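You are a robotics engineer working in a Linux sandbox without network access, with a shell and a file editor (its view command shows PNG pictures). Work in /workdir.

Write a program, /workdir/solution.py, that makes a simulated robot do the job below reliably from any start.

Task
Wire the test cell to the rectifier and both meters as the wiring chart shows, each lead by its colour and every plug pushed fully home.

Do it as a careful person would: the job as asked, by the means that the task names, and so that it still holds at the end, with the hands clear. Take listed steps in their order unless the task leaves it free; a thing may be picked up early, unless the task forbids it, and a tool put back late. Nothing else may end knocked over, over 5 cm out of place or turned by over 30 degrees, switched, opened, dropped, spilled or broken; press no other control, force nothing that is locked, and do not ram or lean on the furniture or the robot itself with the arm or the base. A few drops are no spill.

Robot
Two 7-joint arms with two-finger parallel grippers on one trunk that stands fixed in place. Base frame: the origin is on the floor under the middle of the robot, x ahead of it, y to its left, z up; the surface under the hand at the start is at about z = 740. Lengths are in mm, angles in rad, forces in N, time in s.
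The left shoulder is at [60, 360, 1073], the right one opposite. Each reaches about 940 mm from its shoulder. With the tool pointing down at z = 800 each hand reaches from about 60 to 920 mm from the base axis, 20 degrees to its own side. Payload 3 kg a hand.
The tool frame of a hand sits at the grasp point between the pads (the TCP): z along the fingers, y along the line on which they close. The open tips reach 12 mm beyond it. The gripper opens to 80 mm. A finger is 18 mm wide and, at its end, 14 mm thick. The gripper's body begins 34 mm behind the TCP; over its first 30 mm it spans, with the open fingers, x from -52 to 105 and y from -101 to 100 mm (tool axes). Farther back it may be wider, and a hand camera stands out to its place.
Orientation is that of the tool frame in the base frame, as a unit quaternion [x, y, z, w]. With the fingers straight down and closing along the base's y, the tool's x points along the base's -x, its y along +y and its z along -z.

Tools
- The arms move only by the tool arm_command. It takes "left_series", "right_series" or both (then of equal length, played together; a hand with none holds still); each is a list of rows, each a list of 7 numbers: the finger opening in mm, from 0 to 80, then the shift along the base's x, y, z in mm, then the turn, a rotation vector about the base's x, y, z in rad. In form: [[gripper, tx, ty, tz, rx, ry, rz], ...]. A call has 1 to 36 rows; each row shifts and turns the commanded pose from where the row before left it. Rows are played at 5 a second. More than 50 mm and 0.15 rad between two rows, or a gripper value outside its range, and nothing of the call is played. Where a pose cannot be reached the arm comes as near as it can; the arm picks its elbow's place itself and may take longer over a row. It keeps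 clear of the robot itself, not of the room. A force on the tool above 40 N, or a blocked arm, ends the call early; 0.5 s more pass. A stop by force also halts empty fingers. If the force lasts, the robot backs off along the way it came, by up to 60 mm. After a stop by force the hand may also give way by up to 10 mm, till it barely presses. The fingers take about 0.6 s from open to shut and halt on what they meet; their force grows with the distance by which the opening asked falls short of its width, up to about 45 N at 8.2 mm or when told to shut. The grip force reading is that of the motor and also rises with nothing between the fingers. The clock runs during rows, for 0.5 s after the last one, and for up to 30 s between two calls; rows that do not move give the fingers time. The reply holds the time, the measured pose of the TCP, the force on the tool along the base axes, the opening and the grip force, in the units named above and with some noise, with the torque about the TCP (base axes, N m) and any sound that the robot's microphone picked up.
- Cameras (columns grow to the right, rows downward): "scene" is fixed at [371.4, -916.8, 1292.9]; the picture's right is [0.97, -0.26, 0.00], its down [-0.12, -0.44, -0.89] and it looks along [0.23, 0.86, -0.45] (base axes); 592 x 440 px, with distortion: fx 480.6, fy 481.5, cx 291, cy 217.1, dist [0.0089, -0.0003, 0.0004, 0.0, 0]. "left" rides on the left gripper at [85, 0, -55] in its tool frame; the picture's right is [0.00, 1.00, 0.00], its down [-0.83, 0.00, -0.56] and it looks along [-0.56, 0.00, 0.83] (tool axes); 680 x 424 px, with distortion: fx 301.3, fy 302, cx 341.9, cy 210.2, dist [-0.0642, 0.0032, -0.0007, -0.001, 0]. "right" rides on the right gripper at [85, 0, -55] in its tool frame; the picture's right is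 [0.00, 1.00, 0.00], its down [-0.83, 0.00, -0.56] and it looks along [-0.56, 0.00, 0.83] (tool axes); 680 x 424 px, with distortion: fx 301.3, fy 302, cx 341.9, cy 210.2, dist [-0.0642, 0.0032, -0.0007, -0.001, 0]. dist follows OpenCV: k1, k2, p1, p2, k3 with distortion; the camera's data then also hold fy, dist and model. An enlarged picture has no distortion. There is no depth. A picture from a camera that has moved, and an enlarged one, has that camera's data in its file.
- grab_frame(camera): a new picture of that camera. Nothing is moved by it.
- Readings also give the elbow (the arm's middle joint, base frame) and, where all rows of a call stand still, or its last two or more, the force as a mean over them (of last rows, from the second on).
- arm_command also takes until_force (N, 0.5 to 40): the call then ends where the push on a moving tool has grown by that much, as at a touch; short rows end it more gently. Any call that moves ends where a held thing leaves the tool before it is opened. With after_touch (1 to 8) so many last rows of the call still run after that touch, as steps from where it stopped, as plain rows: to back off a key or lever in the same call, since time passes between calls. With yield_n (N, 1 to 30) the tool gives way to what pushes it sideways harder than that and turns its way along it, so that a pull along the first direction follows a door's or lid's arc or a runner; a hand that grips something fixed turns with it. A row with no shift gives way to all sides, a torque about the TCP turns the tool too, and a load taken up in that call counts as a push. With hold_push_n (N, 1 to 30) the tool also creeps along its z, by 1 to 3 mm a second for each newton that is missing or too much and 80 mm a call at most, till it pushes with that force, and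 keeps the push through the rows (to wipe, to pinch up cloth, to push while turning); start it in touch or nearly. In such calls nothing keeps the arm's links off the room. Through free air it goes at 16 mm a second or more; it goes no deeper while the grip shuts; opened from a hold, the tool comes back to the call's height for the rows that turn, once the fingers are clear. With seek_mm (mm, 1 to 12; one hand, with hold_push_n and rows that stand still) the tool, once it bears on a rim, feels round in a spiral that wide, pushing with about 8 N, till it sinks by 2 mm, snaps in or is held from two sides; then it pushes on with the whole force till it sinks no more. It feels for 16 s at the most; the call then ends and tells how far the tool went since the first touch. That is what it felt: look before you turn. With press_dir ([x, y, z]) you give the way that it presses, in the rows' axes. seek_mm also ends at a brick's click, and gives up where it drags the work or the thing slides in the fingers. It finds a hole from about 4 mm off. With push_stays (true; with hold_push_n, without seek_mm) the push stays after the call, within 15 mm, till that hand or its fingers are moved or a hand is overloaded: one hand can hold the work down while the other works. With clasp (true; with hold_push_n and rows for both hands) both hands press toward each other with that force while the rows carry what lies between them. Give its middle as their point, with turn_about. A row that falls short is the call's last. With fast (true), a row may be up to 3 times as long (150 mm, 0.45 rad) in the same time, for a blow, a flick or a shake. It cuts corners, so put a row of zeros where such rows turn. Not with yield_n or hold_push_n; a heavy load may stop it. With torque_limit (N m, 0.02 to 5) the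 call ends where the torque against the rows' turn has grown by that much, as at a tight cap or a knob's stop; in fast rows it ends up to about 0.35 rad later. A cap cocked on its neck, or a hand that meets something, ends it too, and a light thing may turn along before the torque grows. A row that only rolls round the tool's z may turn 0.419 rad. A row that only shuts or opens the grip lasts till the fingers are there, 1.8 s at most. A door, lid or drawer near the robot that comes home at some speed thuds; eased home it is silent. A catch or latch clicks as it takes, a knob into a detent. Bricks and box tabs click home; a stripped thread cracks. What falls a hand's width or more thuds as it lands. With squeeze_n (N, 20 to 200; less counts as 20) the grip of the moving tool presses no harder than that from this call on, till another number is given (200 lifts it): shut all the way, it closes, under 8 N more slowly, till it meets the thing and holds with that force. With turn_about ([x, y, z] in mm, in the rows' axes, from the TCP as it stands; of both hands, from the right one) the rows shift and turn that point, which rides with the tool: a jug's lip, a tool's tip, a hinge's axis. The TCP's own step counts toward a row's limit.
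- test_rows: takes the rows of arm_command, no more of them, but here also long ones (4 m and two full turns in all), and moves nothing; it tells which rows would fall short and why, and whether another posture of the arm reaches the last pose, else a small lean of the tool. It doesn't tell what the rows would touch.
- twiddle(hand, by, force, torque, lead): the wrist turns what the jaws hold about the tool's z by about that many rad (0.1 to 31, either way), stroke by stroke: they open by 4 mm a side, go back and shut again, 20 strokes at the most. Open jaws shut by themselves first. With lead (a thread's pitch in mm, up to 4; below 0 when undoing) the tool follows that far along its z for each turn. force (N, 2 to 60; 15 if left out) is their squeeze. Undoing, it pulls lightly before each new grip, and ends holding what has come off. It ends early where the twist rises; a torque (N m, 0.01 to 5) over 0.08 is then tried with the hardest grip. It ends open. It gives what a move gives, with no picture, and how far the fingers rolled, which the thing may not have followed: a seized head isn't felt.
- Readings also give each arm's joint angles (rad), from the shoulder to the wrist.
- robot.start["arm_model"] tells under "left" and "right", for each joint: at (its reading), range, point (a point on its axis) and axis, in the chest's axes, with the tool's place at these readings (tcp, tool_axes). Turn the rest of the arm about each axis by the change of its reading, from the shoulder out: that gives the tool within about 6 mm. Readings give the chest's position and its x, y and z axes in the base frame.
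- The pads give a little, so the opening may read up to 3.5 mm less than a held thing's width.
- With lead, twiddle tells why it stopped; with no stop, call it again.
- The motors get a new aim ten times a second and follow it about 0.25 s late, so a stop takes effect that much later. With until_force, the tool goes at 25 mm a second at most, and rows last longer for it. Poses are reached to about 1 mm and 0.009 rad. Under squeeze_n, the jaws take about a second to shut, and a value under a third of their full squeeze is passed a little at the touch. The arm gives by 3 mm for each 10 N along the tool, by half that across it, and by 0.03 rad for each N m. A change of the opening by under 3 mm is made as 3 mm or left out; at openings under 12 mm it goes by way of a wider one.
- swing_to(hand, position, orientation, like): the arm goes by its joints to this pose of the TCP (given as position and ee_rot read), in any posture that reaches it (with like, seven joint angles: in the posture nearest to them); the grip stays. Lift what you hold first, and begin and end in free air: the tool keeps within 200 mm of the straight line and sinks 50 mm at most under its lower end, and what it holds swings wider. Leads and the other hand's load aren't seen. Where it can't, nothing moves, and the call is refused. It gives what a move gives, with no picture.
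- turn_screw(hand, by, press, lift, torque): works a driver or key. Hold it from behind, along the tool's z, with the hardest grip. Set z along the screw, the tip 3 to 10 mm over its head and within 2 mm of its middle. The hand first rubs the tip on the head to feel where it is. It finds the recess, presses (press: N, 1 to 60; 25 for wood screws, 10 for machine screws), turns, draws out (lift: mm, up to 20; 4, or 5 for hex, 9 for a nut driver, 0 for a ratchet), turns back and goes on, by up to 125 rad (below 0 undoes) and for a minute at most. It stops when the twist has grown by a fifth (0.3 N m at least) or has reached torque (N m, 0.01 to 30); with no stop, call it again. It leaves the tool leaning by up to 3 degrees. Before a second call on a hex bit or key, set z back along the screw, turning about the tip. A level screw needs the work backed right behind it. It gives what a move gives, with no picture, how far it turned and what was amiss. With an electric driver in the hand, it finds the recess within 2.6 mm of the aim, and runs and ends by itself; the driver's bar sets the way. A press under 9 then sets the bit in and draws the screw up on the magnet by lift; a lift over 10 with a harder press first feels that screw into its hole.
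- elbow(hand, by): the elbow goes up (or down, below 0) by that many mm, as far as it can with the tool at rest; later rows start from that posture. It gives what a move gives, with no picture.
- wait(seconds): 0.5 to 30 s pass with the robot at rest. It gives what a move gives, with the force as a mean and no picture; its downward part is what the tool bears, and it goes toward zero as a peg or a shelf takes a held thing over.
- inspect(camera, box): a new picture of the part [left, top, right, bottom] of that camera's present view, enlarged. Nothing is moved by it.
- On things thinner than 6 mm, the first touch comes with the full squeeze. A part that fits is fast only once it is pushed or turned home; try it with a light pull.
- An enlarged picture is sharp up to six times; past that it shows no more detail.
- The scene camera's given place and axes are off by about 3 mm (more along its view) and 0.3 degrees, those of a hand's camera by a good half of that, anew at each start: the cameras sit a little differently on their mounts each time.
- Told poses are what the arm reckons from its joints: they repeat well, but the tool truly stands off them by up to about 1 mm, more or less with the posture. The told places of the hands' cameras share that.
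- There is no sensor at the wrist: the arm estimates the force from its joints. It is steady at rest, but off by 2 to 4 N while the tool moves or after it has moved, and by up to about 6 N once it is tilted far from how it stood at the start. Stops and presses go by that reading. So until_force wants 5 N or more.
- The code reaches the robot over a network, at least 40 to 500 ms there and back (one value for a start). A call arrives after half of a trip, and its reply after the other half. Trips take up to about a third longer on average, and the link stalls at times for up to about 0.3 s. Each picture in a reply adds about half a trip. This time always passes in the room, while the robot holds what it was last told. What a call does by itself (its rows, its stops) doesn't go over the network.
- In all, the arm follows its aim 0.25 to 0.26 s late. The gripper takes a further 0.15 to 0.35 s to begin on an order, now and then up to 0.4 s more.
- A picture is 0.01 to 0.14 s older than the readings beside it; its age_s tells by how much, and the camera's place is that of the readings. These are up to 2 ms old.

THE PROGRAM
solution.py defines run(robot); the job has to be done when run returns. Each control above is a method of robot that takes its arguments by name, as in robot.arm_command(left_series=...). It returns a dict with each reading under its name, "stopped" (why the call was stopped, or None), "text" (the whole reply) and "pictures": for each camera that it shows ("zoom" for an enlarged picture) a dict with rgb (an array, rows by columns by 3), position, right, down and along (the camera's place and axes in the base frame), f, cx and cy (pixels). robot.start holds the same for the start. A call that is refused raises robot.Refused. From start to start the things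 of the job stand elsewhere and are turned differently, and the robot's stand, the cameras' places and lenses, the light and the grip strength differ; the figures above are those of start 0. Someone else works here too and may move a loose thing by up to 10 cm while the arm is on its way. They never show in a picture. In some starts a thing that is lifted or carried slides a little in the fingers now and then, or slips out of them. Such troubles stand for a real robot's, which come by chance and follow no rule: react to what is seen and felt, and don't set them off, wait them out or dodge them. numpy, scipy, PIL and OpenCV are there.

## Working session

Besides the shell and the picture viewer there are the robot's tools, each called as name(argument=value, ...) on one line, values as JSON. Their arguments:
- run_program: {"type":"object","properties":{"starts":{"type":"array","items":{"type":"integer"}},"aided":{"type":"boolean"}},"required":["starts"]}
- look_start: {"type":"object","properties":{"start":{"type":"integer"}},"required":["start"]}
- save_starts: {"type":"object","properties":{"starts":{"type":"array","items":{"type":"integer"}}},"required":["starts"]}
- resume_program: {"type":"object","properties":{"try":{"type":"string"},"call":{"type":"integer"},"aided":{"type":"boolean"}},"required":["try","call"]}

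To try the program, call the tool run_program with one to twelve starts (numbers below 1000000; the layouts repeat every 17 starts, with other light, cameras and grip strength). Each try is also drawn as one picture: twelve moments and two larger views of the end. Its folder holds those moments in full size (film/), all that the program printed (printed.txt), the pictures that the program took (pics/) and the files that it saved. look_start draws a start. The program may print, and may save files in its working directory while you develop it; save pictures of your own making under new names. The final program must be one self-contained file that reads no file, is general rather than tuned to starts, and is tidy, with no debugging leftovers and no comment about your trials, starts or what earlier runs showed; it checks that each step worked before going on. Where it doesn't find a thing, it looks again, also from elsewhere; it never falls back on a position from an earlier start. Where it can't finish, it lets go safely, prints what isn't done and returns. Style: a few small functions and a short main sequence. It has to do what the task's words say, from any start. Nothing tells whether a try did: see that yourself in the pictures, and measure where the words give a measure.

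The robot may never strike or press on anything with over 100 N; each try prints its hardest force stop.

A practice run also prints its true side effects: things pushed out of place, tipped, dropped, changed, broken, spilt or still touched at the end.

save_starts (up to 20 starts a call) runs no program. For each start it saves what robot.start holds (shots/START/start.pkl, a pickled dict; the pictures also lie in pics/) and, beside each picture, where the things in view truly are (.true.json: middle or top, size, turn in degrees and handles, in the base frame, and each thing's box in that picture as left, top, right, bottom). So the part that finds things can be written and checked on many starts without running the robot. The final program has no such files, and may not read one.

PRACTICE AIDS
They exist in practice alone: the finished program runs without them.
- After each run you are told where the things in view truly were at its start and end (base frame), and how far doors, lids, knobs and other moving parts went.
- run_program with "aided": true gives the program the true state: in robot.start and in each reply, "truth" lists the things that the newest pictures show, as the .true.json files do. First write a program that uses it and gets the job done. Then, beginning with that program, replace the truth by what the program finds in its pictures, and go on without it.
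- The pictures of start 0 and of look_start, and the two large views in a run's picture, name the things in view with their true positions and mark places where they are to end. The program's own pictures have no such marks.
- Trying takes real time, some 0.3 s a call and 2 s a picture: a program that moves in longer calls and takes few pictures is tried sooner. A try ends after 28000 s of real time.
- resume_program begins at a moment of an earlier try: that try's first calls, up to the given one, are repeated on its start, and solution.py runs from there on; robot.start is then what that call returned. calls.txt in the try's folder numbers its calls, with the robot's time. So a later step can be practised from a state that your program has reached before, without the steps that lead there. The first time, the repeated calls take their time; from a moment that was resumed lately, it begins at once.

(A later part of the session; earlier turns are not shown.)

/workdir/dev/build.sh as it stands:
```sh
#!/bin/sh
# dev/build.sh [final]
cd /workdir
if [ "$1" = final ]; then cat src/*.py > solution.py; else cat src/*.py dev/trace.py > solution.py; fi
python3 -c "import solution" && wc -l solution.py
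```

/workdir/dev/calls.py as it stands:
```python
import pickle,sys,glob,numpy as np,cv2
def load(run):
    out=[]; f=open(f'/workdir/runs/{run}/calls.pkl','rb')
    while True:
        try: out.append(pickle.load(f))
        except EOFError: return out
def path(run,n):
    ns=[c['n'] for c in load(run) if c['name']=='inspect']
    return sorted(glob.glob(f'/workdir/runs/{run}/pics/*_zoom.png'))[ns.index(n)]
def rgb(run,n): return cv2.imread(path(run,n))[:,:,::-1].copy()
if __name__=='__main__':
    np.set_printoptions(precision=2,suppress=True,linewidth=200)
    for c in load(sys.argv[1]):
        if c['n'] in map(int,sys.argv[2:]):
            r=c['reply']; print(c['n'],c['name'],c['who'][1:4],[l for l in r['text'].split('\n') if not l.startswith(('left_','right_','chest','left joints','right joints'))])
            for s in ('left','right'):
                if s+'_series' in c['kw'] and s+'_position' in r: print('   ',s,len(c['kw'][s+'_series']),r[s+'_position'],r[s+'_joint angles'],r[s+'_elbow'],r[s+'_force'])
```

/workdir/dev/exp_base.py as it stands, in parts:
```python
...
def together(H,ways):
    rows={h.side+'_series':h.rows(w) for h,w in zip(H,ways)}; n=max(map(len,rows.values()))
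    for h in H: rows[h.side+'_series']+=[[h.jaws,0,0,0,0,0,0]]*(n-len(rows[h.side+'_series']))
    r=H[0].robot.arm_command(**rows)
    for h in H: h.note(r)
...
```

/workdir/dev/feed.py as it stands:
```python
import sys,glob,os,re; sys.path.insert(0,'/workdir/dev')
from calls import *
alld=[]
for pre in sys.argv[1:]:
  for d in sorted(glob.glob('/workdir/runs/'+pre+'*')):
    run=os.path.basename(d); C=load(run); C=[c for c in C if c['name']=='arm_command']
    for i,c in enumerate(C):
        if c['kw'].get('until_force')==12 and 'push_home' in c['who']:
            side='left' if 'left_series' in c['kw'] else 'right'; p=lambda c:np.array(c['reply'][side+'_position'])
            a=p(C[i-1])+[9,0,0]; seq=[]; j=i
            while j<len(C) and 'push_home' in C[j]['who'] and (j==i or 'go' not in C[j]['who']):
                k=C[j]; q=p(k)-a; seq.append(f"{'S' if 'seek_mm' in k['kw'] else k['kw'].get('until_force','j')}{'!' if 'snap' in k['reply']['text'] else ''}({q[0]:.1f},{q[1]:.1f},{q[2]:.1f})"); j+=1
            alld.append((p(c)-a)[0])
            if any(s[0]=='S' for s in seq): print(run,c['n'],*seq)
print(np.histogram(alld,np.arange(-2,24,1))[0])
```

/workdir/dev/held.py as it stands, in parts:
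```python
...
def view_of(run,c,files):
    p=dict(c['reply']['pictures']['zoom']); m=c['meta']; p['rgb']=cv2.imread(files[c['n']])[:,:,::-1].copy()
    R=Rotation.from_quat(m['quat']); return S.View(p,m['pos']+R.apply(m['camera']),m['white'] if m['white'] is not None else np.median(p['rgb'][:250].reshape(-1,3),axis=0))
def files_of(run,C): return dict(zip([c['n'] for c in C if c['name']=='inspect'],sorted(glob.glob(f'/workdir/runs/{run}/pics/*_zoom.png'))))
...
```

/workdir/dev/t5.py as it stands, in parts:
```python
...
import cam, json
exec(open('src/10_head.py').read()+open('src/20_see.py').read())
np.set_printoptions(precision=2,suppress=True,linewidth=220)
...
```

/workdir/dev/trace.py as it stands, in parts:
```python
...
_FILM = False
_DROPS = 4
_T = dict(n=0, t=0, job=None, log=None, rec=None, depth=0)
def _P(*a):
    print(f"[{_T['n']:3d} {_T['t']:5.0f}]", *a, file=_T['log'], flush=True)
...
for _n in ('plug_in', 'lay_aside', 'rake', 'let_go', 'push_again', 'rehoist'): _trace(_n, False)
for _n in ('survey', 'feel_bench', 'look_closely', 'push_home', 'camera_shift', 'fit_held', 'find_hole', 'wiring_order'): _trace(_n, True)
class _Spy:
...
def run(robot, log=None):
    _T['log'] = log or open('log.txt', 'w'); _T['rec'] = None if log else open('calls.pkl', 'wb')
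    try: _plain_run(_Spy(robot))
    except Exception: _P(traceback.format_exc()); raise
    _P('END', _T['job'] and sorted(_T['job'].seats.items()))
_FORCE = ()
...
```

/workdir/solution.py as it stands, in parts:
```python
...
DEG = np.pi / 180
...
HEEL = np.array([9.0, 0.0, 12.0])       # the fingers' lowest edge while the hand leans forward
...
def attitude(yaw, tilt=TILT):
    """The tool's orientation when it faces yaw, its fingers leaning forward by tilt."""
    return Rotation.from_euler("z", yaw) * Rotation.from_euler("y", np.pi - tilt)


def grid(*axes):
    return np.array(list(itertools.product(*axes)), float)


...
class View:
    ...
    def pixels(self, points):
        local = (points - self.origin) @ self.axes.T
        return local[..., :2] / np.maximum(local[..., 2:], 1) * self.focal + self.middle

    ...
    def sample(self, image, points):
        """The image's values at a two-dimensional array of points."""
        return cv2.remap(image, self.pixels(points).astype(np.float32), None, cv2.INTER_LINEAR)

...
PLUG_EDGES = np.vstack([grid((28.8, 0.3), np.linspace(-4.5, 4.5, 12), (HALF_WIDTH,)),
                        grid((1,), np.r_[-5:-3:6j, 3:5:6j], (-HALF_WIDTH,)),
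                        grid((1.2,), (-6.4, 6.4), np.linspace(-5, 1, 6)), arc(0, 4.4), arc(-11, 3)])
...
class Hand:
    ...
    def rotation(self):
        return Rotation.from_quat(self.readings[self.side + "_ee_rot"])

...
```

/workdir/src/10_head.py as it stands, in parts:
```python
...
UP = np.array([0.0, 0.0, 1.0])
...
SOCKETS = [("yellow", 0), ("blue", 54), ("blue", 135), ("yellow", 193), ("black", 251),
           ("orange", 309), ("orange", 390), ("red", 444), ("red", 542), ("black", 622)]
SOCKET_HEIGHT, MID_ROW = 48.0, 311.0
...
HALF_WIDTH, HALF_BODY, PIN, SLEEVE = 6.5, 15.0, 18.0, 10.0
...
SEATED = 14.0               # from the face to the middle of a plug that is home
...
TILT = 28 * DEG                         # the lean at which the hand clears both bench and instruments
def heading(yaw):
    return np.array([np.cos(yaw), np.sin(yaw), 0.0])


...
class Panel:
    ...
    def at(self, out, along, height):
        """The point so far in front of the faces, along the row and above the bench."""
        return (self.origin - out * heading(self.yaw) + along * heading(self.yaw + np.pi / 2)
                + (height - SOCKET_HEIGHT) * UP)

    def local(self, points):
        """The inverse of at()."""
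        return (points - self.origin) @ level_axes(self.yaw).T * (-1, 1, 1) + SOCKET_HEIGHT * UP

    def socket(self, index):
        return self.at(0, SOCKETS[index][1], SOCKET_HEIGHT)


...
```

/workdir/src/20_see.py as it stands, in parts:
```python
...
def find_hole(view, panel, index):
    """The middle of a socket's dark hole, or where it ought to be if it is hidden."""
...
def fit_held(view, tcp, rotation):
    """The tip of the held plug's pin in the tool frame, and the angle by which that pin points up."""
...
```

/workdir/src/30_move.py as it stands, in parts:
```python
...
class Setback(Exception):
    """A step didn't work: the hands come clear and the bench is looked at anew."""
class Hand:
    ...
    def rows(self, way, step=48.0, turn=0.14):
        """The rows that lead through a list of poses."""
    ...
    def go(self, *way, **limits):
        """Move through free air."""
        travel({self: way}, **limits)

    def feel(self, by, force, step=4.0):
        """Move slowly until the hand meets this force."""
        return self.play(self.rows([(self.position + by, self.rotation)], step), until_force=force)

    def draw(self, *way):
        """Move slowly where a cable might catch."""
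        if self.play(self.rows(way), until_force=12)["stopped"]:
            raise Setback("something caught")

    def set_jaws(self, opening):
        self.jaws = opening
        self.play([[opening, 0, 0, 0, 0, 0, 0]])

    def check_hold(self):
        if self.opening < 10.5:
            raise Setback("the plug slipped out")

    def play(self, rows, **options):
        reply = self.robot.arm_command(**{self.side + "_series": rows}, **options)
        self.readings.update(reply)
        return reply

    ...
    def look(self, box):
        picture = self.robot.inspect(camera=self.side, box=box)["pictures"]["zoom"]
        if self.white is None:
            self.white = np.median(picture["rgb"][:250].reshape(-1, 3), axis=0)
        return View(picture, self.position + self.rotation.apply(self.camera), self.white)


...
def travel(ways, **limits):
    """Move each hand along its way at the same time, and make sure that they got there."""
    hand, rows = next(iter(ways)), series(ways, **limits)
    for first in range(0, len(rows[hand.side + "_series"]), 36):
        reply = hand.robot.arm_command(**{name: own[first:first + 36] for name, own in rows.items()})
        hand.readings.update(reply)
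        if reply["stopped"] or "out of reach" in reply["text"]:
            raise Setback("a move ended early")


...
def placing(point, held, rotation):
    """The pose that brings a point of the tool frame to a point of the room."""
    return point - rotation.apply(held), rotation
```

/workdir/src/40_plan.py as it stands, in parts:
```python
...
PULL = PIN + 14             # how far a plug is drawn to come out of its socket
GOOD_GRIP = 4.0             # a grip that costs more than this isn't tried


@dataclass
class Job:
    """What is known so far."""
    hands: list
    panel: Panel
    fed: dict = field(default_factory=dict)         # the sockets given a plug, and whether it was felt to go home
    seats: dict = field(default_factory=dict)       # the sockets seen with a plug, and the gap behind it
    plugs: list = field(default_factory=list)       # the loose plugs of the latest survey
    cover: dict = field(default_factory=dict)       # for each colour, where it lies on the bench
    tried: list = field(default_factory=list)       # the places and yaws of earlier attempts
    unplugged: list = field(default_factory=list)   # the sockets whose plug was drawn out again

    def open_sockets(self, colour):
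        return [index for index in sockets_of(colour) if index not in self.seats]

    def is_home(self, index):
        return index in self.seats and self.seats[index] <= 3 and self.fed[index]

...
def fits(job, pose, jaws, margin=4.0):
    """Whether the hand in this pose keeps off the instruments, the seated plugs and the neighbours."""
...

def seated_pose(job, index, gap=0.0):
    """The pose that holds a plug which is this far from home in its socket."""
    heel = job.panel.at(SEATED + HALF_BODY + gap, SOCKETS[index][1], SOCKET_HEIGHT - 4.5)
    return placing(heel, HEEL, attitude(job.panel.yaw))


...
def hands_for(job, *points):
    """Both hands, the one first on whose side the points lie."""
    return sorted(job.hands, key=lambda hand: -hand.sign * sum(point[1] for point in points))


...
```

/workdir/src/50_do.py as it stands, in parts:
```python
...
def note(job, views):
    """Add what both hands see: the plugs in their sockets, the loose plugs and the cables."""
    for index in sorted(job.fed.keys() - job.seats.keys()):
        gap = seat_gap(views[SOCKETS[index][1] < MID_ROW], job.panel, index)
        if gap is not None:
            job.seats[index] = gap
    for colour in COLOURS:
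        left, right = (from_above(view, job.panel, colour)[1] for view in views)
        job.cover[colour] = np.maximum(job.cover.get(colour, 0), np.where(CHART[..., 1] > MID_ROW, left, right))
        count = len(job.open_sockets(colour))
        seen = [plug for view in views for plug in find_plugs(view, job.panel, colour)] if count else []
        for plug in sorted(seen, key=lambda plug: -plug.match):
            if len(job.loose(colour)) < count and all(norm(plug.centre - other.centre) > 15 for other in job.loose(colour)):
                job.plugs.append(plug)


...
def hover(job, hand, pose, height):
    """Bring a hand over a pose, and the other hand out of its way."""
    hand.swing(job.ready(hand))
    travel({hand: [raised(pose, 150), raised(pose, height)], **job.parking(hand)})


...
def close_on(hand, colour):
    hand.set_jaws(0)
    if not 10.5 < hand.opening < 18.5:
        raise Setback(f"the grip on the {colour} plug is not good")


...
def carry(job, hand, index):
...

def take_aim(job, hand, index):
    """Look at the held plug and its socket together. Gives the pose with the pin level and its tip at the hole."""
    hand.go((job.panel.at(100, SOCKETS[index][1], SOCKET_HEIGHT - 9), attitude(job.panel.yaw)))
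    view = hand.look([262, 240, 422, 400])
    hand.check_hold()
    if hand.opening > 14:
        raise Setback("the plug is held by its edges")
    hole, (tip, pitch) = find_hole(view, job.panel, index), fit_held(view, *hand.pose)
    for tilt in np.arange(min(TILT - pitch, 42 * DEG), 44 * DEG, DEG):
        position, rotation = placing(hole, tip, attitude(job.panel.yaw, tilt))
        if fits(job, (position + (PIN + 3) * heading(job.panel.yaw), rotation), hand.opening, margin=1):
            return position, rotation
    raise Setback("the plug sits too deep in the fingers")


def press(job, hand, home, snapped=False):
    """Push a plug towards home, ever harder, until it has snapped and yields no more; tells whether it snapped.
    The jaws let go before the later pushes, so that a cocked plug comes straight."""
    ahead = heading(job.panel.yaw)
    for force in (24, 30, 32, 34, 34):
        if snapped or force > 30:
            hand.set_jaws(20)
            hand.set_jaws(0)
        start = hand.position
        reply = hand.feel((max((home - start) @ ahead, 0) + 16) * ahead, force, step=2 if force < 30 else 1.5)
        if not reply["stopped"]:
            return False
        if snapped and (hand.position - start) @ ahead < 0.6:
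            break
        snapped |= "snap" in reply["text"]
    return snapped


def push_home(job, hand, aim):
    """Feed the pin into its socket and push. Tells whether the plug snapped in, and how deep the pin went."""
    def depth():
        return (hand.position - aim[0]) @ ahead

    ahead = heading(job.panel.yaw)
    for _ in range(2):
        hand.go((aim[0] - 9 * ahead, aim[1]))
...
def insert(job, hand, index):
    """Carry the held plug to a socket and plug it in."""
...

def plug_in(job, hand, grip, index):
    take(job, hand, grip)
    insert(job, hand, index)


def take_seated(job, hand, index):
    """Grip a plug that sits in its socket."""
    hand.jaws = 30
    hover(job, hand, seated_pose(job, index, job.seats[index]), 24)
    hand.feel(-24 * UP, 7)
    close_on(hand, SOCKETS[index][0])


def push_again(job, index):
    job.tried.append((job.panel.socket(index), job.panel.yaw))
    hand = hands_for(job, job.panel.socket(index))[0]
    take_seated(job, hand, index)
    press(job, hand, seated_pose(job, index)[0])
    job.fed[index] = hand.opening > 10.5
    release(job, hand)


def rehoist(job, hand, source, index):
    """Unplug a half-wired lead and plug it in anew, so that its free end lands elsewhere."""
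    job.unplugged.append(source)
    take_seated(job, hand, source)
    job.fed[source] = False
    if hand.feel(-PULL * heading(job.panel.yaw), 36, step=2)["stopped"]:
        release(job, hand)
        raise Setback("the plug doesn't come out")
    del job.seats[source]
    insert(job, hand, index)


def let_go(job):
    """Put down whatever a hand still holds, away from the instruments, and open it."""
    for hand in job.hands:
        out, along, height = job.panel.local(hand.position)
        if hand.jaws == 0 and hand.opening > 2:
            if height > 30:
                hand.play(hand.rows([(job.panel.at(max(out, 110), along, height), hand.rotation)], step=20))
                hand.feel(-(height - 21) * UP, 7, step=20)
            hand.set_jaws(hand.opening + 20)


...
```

```bash
cd /workdir && cat > dev/feed2.py <<'E'
import sys,glob,os,re; sys.path.insert(0,'/workdir/dev')
from calls import *
np.set_printoptions(precision=2,suppress=True,linewidth=200)
R=[]
for pre in sys.argv[1:]:
  for d in sorted(glob.glob('/workdir/runs/'+pre+'*')):
    run=os.path.basename(d); C=load(run); L=open(d+'/log.txt').read()
    hole={int(m[0]):np.array(m[1].split(),float) for m in re.findall(r'\[ *(\d+) +\d+\]   hole \[(.*?)\]',L)}
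    held={int(m[0]):np.r_[np.array(m[1].split(),float),float(m[2])] for m in re.findall(r'\[ *(\d+) +\d+\]   held \[(.*?)\] pitch (-?\d+)',L)}
    C=[c for c in C if c['name']=='arm_command']
    for i,c in enumerate(C):
        if c['kw'].get('until_force')==12 and 'push_home' in c['who']:
            side='left' if 'left_series' in c['kw'] else 'right'; p=lambda c:np.array(c['reply'][side+'_position'])
            a=p(C[i-1])+[9,0,0]; j=i; seek=0
            while j<len(C) and 'push_home' in C[j]['who'] and (j==i or 'go' not in C[j]['who']): seek|='seek_mm' in C[j]['kw']; j+=1
            k=c['n']-3
            R.append(np.r_[seek,side=='left',(p(c)-a)[0],p(C[j])-a,hole[k][1:],held[k],c['reply'][side+'_opening']])
R=np.array(R); print('seek left d1 | dx dy dz | hole y z | held x y z pitch | open')
for name,m in (('no seek',R[:,0]==0),('seek',R[:,0]==1),('left',R[:,1]==1),('right',R[:,1]==0)): print(name,m.sum(),R[m].mean(0),'\n      sd',R[m].std(0))
for lo,hi in ((-20,-3),(-3,-1),(-1,1),(1,3),(3,5),(5,20)):
    m=(R[:,11]>lo)&(R[:,11]<=hi); 
    if m.any(): print('pitch',lo,hi,m.sum(),R[m].mean(0))
for lo,hi in ((-20,-4),(-4,-2),(-2,0),(0,2),(2,20)):
    m=(R[:,10]>lo)&(R[:,10]<=hi); 
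    if m.any(): print('heldz',lo,hi,m.sum(),R[m].mean(0))
for lo,hi in ((-20,-1),(-1,-.5),(-.5,0),(0,20)):
    m=(R[:,7]>lo)&(R[:,7]<=hi); 
    if m.any(): print('holez',lo,hi,m.sum(),R[m].mean(0))
E
python3 dev/feed2.py 013 014; grep -B14 'push_home .False' runs/014_start2243/log.txt | cut -c1-150
```

```text
seek left d1 | dx dy dz | hole y z | held x y z pitch | open
no seek 177 [ 0.    0.43 15.13 20.23 -0.01  0.08  0.22 -0.75  3.49 -0.05 -2.76 -0.1  11.99] 
      sd [0.   0.49 2.33 2.78 0.46 0.48 0.83 0.49 1.81 0.21 1.52 1.16 0.17]
seek 28 [ 1.    0.54  7.86 19.31  0.31  2.71  0.31 -0.59  1.15  0.06 -0.28  1.86 12.04] 
      sd [0.   0.5  2.15 2.36 0.96 1.21 0.81 0.51 2.33 0.22 1.89 2.13 0.13]
left 91 [ 0.16  1.   14.03 20.37  0.    0.48  0.21 -0.75  3.45  0.09 -2.14  0.26 11.98] 
      sd [0.37 0.   3.7  1.82 0.58 1.18 0.88 0.57 2.33 0.19 1.83 1.75 0.17]
right 114 [ 0.11  0.   14.23 19.9   0.05  0.4   0.25 -0.72  2.95 -0.13 -2.66  0.09 12.01] 
      sd [0.32 0.   3.13 3.28 0.55 1.04 0.79 0.43 1.77 0.18 1.73 1.25 0.15]
pitch -20 -3 5 [ 0.    0.4  16.6  18.92 -0.    0.16  0.62 -0.72  0.94 -0.06 -4.54 -5.2  12.1 ]
pitch -3 -1 6 [ 0.17  0.5  15.58 19.07  0.08  0.38  0.18 -1.13  2.33  0.05 -3.9  -2.   12.02]
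pitch -1 1 171 [ 0.06  0.43 14.75 20.22  0.    0.22  0.23 -0.73  3.33 -0.05 -2.7   0.   11.99]
pitch 1 3 17 [ 0.65  0.47  9.11 19.41  0.05  1.69  0.32 -0.79  2.66  0.07 -0.15  2.47 11.99]
pitch 3 5 4 [ 0.75  1.    8.38 20.85 -0.05  2.85 -0.3  -0.38  3.4   0.22  1.45  4.   12.07]
pitch 5 20 2 [ 1.    0.5   6.25 21.    2.3   4.5   0.    0.05  1.6   0.    3.6   7.   12.1 ]
heldz -20 -4 35 [ 0.    0.4  15.44 20.99  0.07  0.01  0.4  -1.03  4.05 -0.   -4.58 -0.37 11.83]
heldz -4 -2 84 [ 0.07  0.36 14.54 19.78 -0.    0.27  0.21 -0.67  3.25 -0.07 -3.35 -0.25 12.  ]
heldz -2 0 69 [ 0.13  0.54 14.31 20.06  0.01  0.32  0.23 -0.71  2.87 -0.03 -1.1   0.17 12.06]
heldz 0 2 14 [ 0.71  0.57  9.41 19.71 -0.19  2.22 -0.03 -0.67  2.08  0.06  0.76  2.71 12.04]
heldz 2 20 3 [ 1.    0.67  6.   22.03  1.9   4.4   0.27  0.2   3.03  0.2   3.33  6.   12.13]
holez -20 -1 66 [ 0.14  0.45 14.49 20.48  0.11  0.47  0.31 -1.29  3.35 -0.01 -2.78  0.   11.95]
holez -1 -0.5 78 [ 0.09  0.38 14.4  20.31 -0.05  0.32  0.24 -0.7   3.45 -0.04 -2.53  0.13 12.01]
holez -0.5 0 52 [ 0.17  0.5  13.58 19.3  -0.03  0.48  0.17 -0.25  2.68 -0.06 -2.1   0.25 12.02]
holez 0 20 9 [ 0.33  0.56 12.5  20.33  0.46  0.98 -0.12  0.32  2.39  0.   -0.83  1.22 12.09]
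[172   357]      r [29.9  1.2 59.2] F [-5.4, -0.3, 3.7] o 12.2 {'until_force': 30} stopped in row 8 (right hand): the force on the tool changed by as 
[172   357]   push_home [True 16.74]
[173   358]      r [29.3  1.3 59.4] F [-0.3, 0.5, 1.3] o 30.1 
[179   365] survey ora(205,626,103°,0.90) ora(171,285,-84°,0.90) yel(210,187,73°,0.90) bla(237,-13,-90°,0.81) bla(198,522,64°,0.79) home 0:0 1:0 2:-1 
[179   365]   wiring_order [yellow orange black]
[180   365] PLUG_IN R yel(210,187,73°,0.90) grip(58°,j32,h4.5,c0.9) 3
[183   371]   look_closely yel(211,187,74°,0.91)
[185   374]      r [216.2 179.1  19.4] F [-0.8, -1.2, 1.2] o 33.2 {'until_force': 7}
[186   376]      r [216.3 178.9  19.2] F [-0.6, -1.4, 1.1] o 12.2 
[187   379]      r [216.7 178.9  86.3] F [-1.2, 0.0, 0.1] o 12.2 {'until_force': 12}
[190   383]   hole [-0.   0.8 -0.4]
[190   383]   held [ 2.  -0.  -3.1] pitch 0
[193   389]      r [ 31.4 193.7  60.1] F [-7.3, 0.0, -1.5] o 12.2 {'until_force': 12} right hand out of reach, approached as far as the arm can: row 1
[194   390]      r [ 28.5 193.6  59.8] F [-17.8, 1.4, 3.9] o 12.2 {'until_force': 24} right hand out of reach, approached as far as the arm can: row 5
[194   390]   push_home [False 16.43]
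```

```bash
cd /workdir && cat dev/held.py | head -30; cat dev/h4.py | head -40; nproc
```

```text
import sys,json,glob; sys.path.insert(0,'/workdir/dev'); sys.path.insert(0,'/workdir')
from calls import *
import solution as S
from scipy.spatial.transform import Rotation
def view_of(run,c,files):
    p=dict(c['reply']['pictures']['zoom']); m=c['meta']; p['rgb']=cv2.imread(files[c['n']])[:,:,::-1].copy()
    R=Rotation.from_quat(m['quat']); return S.View(p,m['pos']+R.apply(m['camera']),m['white'] if m['white'] is not None else np.median(p['rgb'][:250].reshape(-1,3),axis=0))
def files_of(run,C): return dict(zip([c['n'] for c in C if c['name']=='inspect'],sorted(glob.glob(f'/workdir/runs/{run}/pics/*_zoom.png'))))
def samples(runs,who=('plug_in',)):
    for run in runs:
        C=load(run); F=files_of(run,C)
        for c in C:
            if c['name']=='inspect' and c['who'][1] in who and 'truth' in c['reply']:
                m=c['meta']; T=c['reply']['truth']; T=T['things'] if isinstance(T,dict) else T
                t=min((t for t in T if 'plug' in t['name']),key=lambda t:np.linalg.norm(t['centre']-m['pos']))
                yield run,c,view_of(run,c,F),t
if __name__=='__main__':
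    from mont import mont
    ims=[]
    for run,c,v,t in samples(['008_start13','008_start15','008_start4','008_start11']):
        im=np.clip(v.rgb[60:400,255:425,::-1]**0.7*190,0,255).astype(np.uint8).copy(); cv2.putText(im,f"{c['n']} {t['tilt']}",(2,330),0,0.7,(0,255,0),2); ims.append(im)
    mont(ims,'/workdir/view/a.png',12,160,320)
import sys; sys.path.insert(0,'/workdir/dev')
from held import *
import numpy as np, time
np.set_printoptions(precision=1,suppress=True)
P=json.load(open('/workdir/dev/panels.json')); AL=np.array([0,54,135,193,251,309,390,444,542,622])
E=[];H=[]
for run,c,v,t in samples(sys.argv[1:],('plug_in','take_aim')):
    m=c['meta']; R=Rotation.from_quat(m['quat']); x0,y0=P[str(int(run.split('start')[1])%17)]; idx=np.argmin(abs(AL+y0-t['centre'][1]))
    t0=time.time(); tip,p=S.fit_held.__closure__[0].cell_contents(v,m['pos'],R) if 0 else [c_.cell_contents for c_ in S.fit_held.__closure__ if callable(c_.cell_contents)][0](v,m['pos'],R); dt=time.time()-t0
    hole=[c_.cell_contents for c_ in S.find_hole.__closure__ if callable(c_.cell_contents)][0](v,S.Panel(*m['panel']),idx)
    W=m['pos']+R.apply(tip); tt=np.array(t['centre'])+29*np.array([np.cos(p),0,np.sin(np.radians(t['tilt']-90))])
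    e=(hole-W)-([x0,y0+AL[idx],788]-tt); E.append(e); H.append(hole-S.Panel(*m['panel']).socket(idx))
    if abs(t['tilt']-90-np.degrees(p))>1.6 or abs(e[1:]).max()>1.3 or not H[-1].any(): print(run,c['n'],t['name'],t['tilt']-90,np.degrees(p).round(),e,H[-1])
print(np.mean(E,0),np.std(E,0),np.std(H,0),dt)
2
```

```bash
cd /workdir && sh dev/build.sh final && cat > dev/h5.py <<'E'
import sys,os,re; sys.path.insert(0,'/workdir/dev')
from held import *
from solution import *
import pickle
# support volumes and what the insertion showed
shifts = grid(np.arange(-10, 11, 2), np.arange(-0.9, 1, 0.3), np.arange(-3, 14, 0.2)); pitches=np.arange(-16.5, 16.6, 1.5) * DEG
out=[]
for d in sorted(glob.glob('/workdir/runs/01[34]*')):
    run=os.path.basename(d); C=load(run); F=files_of(run,C); A=[c for c in C if c['name']=='arm_command']; N={c['n']:c for c in C}
    for i,c in enumerate(A):
        if c['kw'].get('until_force')==12 and 'push_home' in c['who']:
            side='left' if 'left_series' in c['kw'] else 'right'; p=lambda c:np.array(c['reply'][side+'_position'])
            a=p(A[i-1])+[9,0,0]; j=i; seek=0
            while j<len(A) and 'push_home' in A[j]['who'] and (j==i or 'go' not in A[j]['who']): seek|='seek_mm' in A[j]['kw']; j+=1
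            k=N[c['n']-3]; view=view_of(run,k,F); m=k['meta']; tcp=m['pos']; rotation=Rotation.from_quat(m['quat'])
            light = cv2.GaussianBlur(np.log(view.rgb + 0.04), (0, 0), 1)
            edges = (cv2.Sobel(light, -1, 0, 1) ** 2 + cv2.Sobel(light, -1, 1, 0) ** 2).sum(axis=2); edges /= edges + 0.16
            level = rotation * attitude(0).inv(); rears = tcp + rotation.apply(HEEL) + level.apply(shifts); V=[]
            for pitch in pitches:
                points = rears[:, None] + (level * Rotation.from_euler("y", -pitch)).apply(PLUG_EDGES)
                support = view.sample(edges, points).reshape(len(rears), 6, 12).mean(axis=2)
                support[view.pixels(points[:, 5])[:, 1] < view.pixels(points[:, 17])[:, 1] + 5, 0] = 0.5
                V.append(support @ (1, 1, 1, 1, 1.5, 1.5))
            close=[x for x in A[:i] if 'close_on' in x['who']][-1]
            out.append(dict(run=run,n=k['n'],V=np.float32(V),seek=seek,d=p(A[j])-a,d1=(p(c)-a)[0],h=close['reply'][side+'_position'][2]-740))
pickle.dump((shifts,pitches,out),open('/tmp/h5.pkl','wb')); print(len(out))
E
time python3 dev/h5.py; cat > dev/h6.py <<'E'
import pickle,numpy as np
np.set_printoptions(precision=1,suppress=True,linewidth=200)
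sh,pi,O=pickle.load(open('/tmp/h5.pkl','rb'))
def fit(V,up=0.6,down=0.6,wx=0,wz=0.1,z0=6.5):
    s=V-(np.where(pi>0,up,-down)*pi)[:,None]-wz*np.maximum(sh[:,2]+30*pi[:,None]-z0,0)-wx*abs(sh[:,0]-4)
    a,b=np.unravel_index(s.argmax(),s.shape); return np.array([sh[b,0],sh[b,2]+45*np.sin(pi[a])-4.5,np.degrees(pi[a])])
base=np.array([fit(o['V']) for o in O]); seek=np.array([o['seek'] for o in O],bool); dz=np.array([o['d'][2] for o in O]); true=base[:,1]-dz
for o,b,t in zip(O,base,true):
    if o['seek']: print(o['run'][4:],o['n'],b,'true z %.1f'%t,'nominal %.1f'%(15.8-o['h']),'dx %.1f'%o['d'][0],fit(o['V'],3,1,0.03))
for kw in (dict(),dict(up=2),dict(up=4),dict(up=8),dict(wx=0.03),dict(wx=0.06),dict(up=3,wx=0.03),dict(up=3,down=1,wx=0.06),dict(up=6,down=1,wx=0.1)):
    f=np.array([fit(o['V'],**kw) for o in O]); e=f[:,1]-true; print(kw,'bad',(abs(e[seek])>1.3).sum(),(abs(e[~seek])>1.3).sum(),'rms %.2f'%np.sqrt((e**2).mean()))
E
python3 dev/h6.py
```

```text
1022 solution.py
205
start1006 29 [-2.  -1.5  0. ] true z -3.2 nominal -1.5 dx 21.6 [-2.  -1.5  0. ]
start1006 194 [ 0.  -2.9  0. ] true z -4.7 nominal -1.4 dx 17.6 [ 0.  -2.9  0. ]
start1372 275 [0.  0.3 1.5] true z -3.7 nominal -1.2 dx 20.0 [2.  0.1 1.5]
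start171 29 [2.  0.1 1.5] true z -2.3 nominal -1.1 dx 17.9 [2.  0.1 1.5]
start171 82 [-2.  -0.9  0. ] true z -2.8 nominal -1.3 dx 16.1 [ 0.  -1.1  0. ]
start171 200 [2.  1.3 3. ] true z -2.8 nominal -1.0 dx 19.5 [2.  1.3 3. ]
start293 109 [10.  -2.5  0. ] true z -7.1 nominal -4.3 dx 26.7 [10.  -2.5  0. ]
start413 58 [ 2.  -2.5  1.5] true z -5.2 nominal -3.3 dx 18.9 [ 2.  -2.5  1.5]
start413 254 [ 2.  -0.1  1.5] true z -1.6 nominal -1.1 dx 21.0 [ 2.  -0.1  1.5]
start413 359 [2.  0.5 3. ] true z -0.9 nominal -1.3 dx 22.6 [2.  0.5 3. ]
start51 150 [2.  2.6 7.5] true z 0.2 nominal -1.4 dx 20.5 [2.  2.6 7.5]
start538 138 [-2.   0.1  0. ] true z -2.9 nominal -0.8 dx 19.5 [-2.   0.1  0. ]
start538 193 [ 0.  -1.1  0. ] true z -3.7 nominal -1.4 dx 19.2 [ 0.  -1.1  0. ]
start659 54 [ 0.  -3.1  0. ] true z -5.6 nominal -3.6 dx 17.1 [ 0.  -3.1  0. ]
start659 188 [ 0.  -0.5  0. ] true z -1.6 nominal -1.6 dx 17.3 [ 0.  -0.5  0. ]
start659 213 [ 0.  -2.7  0. ] true z -4.6 nominal -3.1 dx 18.1 [ 0.  -2.7  0. ]
start1753 87 [6.  2.8 4.5] true z -1.4 nominal -0.1 dx 24.1 [6.  2.8 4.5]
start1753 150 [ 2.  -1.1  3. ] true z -4.3 nominal -3.6 dx 19.2 [ 2.  -1.1  3. ]
start1753 234 [2.  4.6 7.5] true z -2.0 nominal -3.3 dx 21.5 [2.  4.6 7.5]
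start1997 82 [2.  1.7 3. ] true z 0.1 nominal -0.9 dx 18.3 [2.  1.7 3. ]
start2118 190 [2.  1.4 4.5] true z -1.9 nominal -1.6 dx 19.0 [2.  1.4 4.5]
start2118 313 [2.  0.7 3. ] true z -2.0 nominal -1.6 dx 20.2 [2.  0.7 3. ]
start2118 339 [2.  0.7 3. ] true z -2.2 nominal -1.7 dx 18.2 [2.  0.7 3. ]
start2243 30 [ 0.  -0.5  0. ] true z -2.6 nominal -1.0 dx 16.1 [ 0.  -0.5  0. ]
start2243 328 [ 0.  -1.3  0. ] true z -2.7 nominal -1.9 dx 17.4 [ 2.  -1.5  0. ]
start2593 84 [ 0.  -3.5 -1.5] true z -5.9 nominal -3.3 dx 17.0 [ 0.  -3.5 -1.5]
start2593 299 [0.  0.2 4.5] true z -4.0 nominal -43.2 dx 18.9 [0.  0.2 4.5]
start2593 378 [ 0.  -0.5  1.5] true z -2.2 nominal -1.2 dx 17.3 [ 0.  -0.5  1.5]
{} bad 27 5 rms 1.19
{'up': 2} bad 26 5 rms 1.18
{'up': 4} bad 26 5 rms 1.18
{'up': 8} bad 26 6 rms 1.91
{'wx': 0.03} bad 26 6 rms 1.21
{'wx': 0.06} bad 26 4 rms 1.21
{'up': 3, 'wx': 0.03} bad 26 6 rms 1.18
{'up': 3, 'down': 1, 'wx': 0.06} bad 26 4 rms 1.17
{'up': 6, 'down': 1, 'wx': 0.1} bad 24 3 rms 1.14
real	1m47.563s
user	1m36.664s
sys	0m19.502s
```

```bash
cd /workdir && cp -r src old/src_014 && python3 - <<'E'
def sub(path, old, new):
    s=open(path).read(); assert s.count(old)==1,(path,old,s.count(old)); open(path,'w').write(s.replace(old,new))
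M,P,D,S='src/30_move.py','src/40_plan.py','src/50_do.py','src/20_see.py'
sub(P,'''    fed: dict = field(default_factory=dict)         # the sockets given a plug, and whether it was felt to go home
''','''    stage: dict = field(default_factory=dict)       # the sockets given a plug, and how far it was felt to go
''')
sub(P,"self.seats[index] <= 3 and self.fed[index]","self.seats[index] <= 3 and self.stage[index] == FIRM")
sub(P,'''isn't tried
''','''isn't tried
FED, SNAPPED, FIRM = range(3)
''')
sub(P,'''def seated_pose(job, index, gap=0.0):
    """The pose that holds a plug which is this far from home in its socket."""
    heel = job.panel.at(SEATED + HALF_BODY + gap, SOCKETS[index][1], SOCKET_HEIGHT - 4.5)
''','''def seated_pose(job, index, gap=0.0, aside=0.0):
    """The pose that holds a plug by its rear when it is this far from home in its socket."""
    heel = job.panel.at(SEATED + HALF_BODY + 2 + gap, SOCKETS[index][1] + aside, SOCKET_HEIGHT - 4.5)
''')
sub(D,"job.fed.keys()","job.stage.keys()")
s=open(D).read()
a=s.index('def take_aim'); b=s.index('def plug_in')
s=s[:a]+'''def take_aim(job, hand, index):
    """Look at the held plug and its socket together. Gives the pose with the pin level and its tip
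    at the hole, and how far the hand has room to go from there."""
    hand.go((job.panel.at(100, SOCKETS[index][1], SOCKET_HEIGHT - 9), attitude(job.panel.yaw)))
    view = hand.look([262, 240, 422, 400])
    hand.check_hold()
    if hand.opening > 14:
        raise Setback("the plug is held by its edges")
    hole, (tip, pitch) = find_hole(view, job.panel, index), fit_held(view, *hand.pose)
    for tilt in np.arange(min(TILT - pitch, 42 * DEG), 44 * DEG, DEG):
        position, rotation = placing(hole, tip, attitude(job.panel.yaw, tilt))
        for room in np.arange(PIN + 6, PIN - 6, -1):
            if fits(job, (position + room * heading(job.panel.yaw), rotation), hand.opening, margin=1.5):
                return (position, rotation), room
    raise Setback("the plug sits too deep in the fingers")


def feed(job, hand, index):
    """Aim the held plug and feed its pin into the socket, feeling for the hole if need be. Gives the depth reached."""
    (position, rotation), room = take_aim(job, hand, index)
    ahead = heading(job.panel.yaw)
    for _ in range(2):
        hand.go((position - 9 * ahead, rotation))
    heard = hand.feel((9 + room) * ahead, 12, step=3)["text"]
    if (hand.position - position) @ ahead < PIN / 2 and "snap" not in heard:
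        heard = hand.play([[0] * 7] * 2, hold_push_n=20, press_dir=ahead.tolist(), seek_mm=5)["text"]
    job.stage[index] = SNAPPED if "snap" in heard else FED
    return PIN if "snap" in heard else (hand.position - position) @ ahead


def press_home(job, hand, index, gap):
    """Push a plug that stands this far from home, ever harder, until it has snapped and yields no more.
    It is gripped anew before each push, so that it comes straight."""
    ahead = heading(job.panel.yaw)
    for force in (24, 30, 32, 34, 34, 34):
        hand.set_jaws(22)
        hand.go(seated_pose(job, index, gap, job.panel.local(hand.position)[1] - SOCKETS[index][1]))
        close_on(hand, SOCKETS[index][0])
        start = hand.position
        reply = hand.feel((gap + 14) * ahead, force, step=2 if force < 30 else 1.5)
        advance = (hand.position - start) @ ahead
        if not reply["stopped"]:
            break
        if "snap" in reply["text"]:
            job.stage[index], gap = SNAPPED, 0
        elif job.stage[index] != FED and advance < 0.7:
            job.stage[index] = FIRM
            break
        gap = max(gap - advance, 0)
    release(job, hand)


def release(job, hand):
    hand.set_jaws(30)
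    hand.play(hand.rows([(hand.position + 45 * UP - 20 * heading(job.panel.yaw), hand.rotation)]))


def insert(job, hand, index):
    """Carry the held plug to a socket and plug it in."""
    carry(job, hand, index)
    for _ in range(3):
        depth = feed(job, hand, index)
        if depth >= PIN / 2:
            return press_home(job, hand, index, max(PIN - depth, 0))
        hand.go((hand.position - (depth + 15) * heading(job.panel.yaw), hand.rotation), step=8)
    raise Setback(f"the {SOCKETS[index][0]} plug doesn't go in")


'''+s[b:]
a=s.index('def take_seated'); b=s.index('def let_go')
s=s[:a]+'''def take_seated(job, hand, index):
    """Grip a plug that sits in its socket."""
    hand.jaws = 30
    hover(job, hand, seated_pose(job, index, max(job.seats[index], 0)), 24)
    hand.feel(-24 * UP, 7)
    close_on(hand, SOCKETS[index][0])


def push_again(job, index):
    job.tried.append((job.panel.socket(index), job.panel.yaw))
    hand = hands_for(job, job.panel.socket(index))[0]
    take_seated(job, hand, index)
    press_home(job, hand, index, max(job.seats[index], 0))


def rehoist(job, hand, source, index):
    """Unplug a half-wired lead and plug it in anew, so that its free end lands elsewhere."""
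    job.unplugged.append(source)
    take_seated(job, hand, source)
    job.stage[source] = min(job.stage[source], SNAPPED)
    if hand.feel(-PULL * heading(job.panel.yaw), 36, step=2)["stopped"]:
        release(job, hand)
        raise Setback("the plug doesn't come out")
    del job.seats[source], job.stage[source]
    insert(job, hand, index)


'''+s[b:]
open(D,'w').write(s)
sub(M,'''        if self.play(self.rows(way), until_force=12)["stopped"]:
            raise Setback("something caught")''','''        stopped = self.play(self.rows(way), until_force=12)["stopped"]
        if stopped:
            raise Setback(stopped)''')
sub(M,'''raise Setback("a move ended early")''','''raise Setback(reply["stopped"] or "a pose was out of reach")''')
sub('dev/trace.py',"'push_home', 'camera_shift'","'feed', 'camera_shift'")
sub('dev/trace.py',"_DROPS = 4","_DROPS = 1")
sub('dev/trace.py',"_P('END', ","_P('END', _T['job'] and _T['job'].stage, ")
open('dev/feed.py','w').write('''import sys,glob,os,re; sys.path.insert(0,'/workdir/dev')
from calls import *
from collections import Counter
K=Counter(); D=[]
for pre in sys.argv[1:]:
  for d in sorted(glob.glob('/workdir/runs/'+pre+'*')):
    run=os.path.basename(d); C=[c for c in load(run) if c['name']=='arm_command']
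    for i,c in enumerate(C):
        if c['kw'].get('until_force')==12 and 'feed' in c['who']:
            side='left' if 'left_series' in c['kw'] else 'right'; p=lambda c:np.array(c['reply'][side+'_position'])
            seq=[]; key=''; j=i
            while j<len(C) and (j==i or 'seek_mm' in C[j]['kw'] or 'press_home' in C[j]['who']):
                k=C[j]; q=p(k)-p(C[j-1])-[9*(j==i),0,0]; f='S' if 'seek_mm' in k['kw'] else k['kw'].get('until_force'); j+=1
                if f: t=f"{f}{'!' if 'snap' in k['reply']['text'] else ''}{'X' if 'its limit' in k['reply']['text'] else ''}"; key+=t+' '; seq.append(f"{t}({q[0]:.1f},{q[1]:.1f},{q[2]:.1f})")
            K[key]+=1; D.append((p(c)-p(C[i-1]))[0]-9)
            if len(seq)>4 or 'S' in key: print(run,c['n'],*seq)
print(dict(K)); print(np.histogram(D,np.arange(0,24,1))[0])
''')
E
grep -n "fed" src/*.py; sh dev/build.sh; python3 - <<'E'
import sys; sys.path.insert(0,'/workdir/dev')
from calls import *
print([c['reply']['stopped'] for c in load('013_start51') if c['n'] in (27,)], {c['reply'].get('stopped') for c in load('014_start2118')})
print([17*k+l for k,l in zip(range(203,300,7),(3,2,10,1,13,4))])
E
```

```text
1117 solution.py
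['stopped in row 6 (left hand): the held thing left the tool; the commanded pose is now the measured one'] {None, "stopped in row 12 (left hand): the force on the tool changed by as much as was asked; the commanded pose now lies on the row's line, as far along as the tool got", "stopped in row 7 (left hand): the force on the tool changed by as much as was asked; the commanded pose now lies on the row's line, as far along as the tool got", 'stopped in row 2 (left hand): it sank and bears again, or is held from two sides; the commanded pose is now the measured one', 'stopped in row 8 (left hand): the force on the tool passed its limit at 40 N (the readings are from after the stop); the commanded pose is now the measured one', 'stopped in row 2 (right hand): it sank and bears again, or is held from two sides; the commanded pose is now the measured one', "stopped in row 9 (left hand): the force on the tool changed by as much as was asked; the commanded pose now lies on the row's line, as far along as the tool got", "stopped in row 5 (right hand): the force on the tool changed by as much as was asked; the commanded pose now lies on the row's line, as far along as the tool got", "stopped in row 8 (right hand): the force on the tool changed by as much as was asked; the commanded pose now lies on the row's line, as far along as the tool got", "stopped in row 9 (right hand): the force on the tool changed by as much as was asked; the commanded pose now lies on the row's line, as far along as the tool got", "stopped in row 10 (left hand): the force on the tool changed by as much as was asked; the commanded pose now lies on the row's line, as far along as the tool got", 'stopped in row 10 (left hand): the force on the tool passed its limit at 40 N (the readings are from after the stop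); the commanded pose is now the measured one', "stopped in row 6 (right hand): the force on the tool changed by as much as was asked; the commanded pose now lies on the row's line, as far along as the tool got", "stopped in row 11 (right hand): the force on the tool changed by as much as was asked; the commanded pose now lies on the row's line, as far along as the tool got", "stopped in row 13 (right hand): the force on the tool changed by as much as was asked; the commanded pose now lies on the row's line, as far along as the tool got", 'dropped', "stopped in row 8 (left hand): the force on the tool changed by as much as was asked; the commanded pose now lies on the row's line, as far along as the tool got", "stopped in row 12 (right hand): the force on the tool changed by as much as was asked; the commanded pose now lies on the row's line, as far along as the tool got"}
[3454, 3572, 3699, 3809, 3940, 4050]
```

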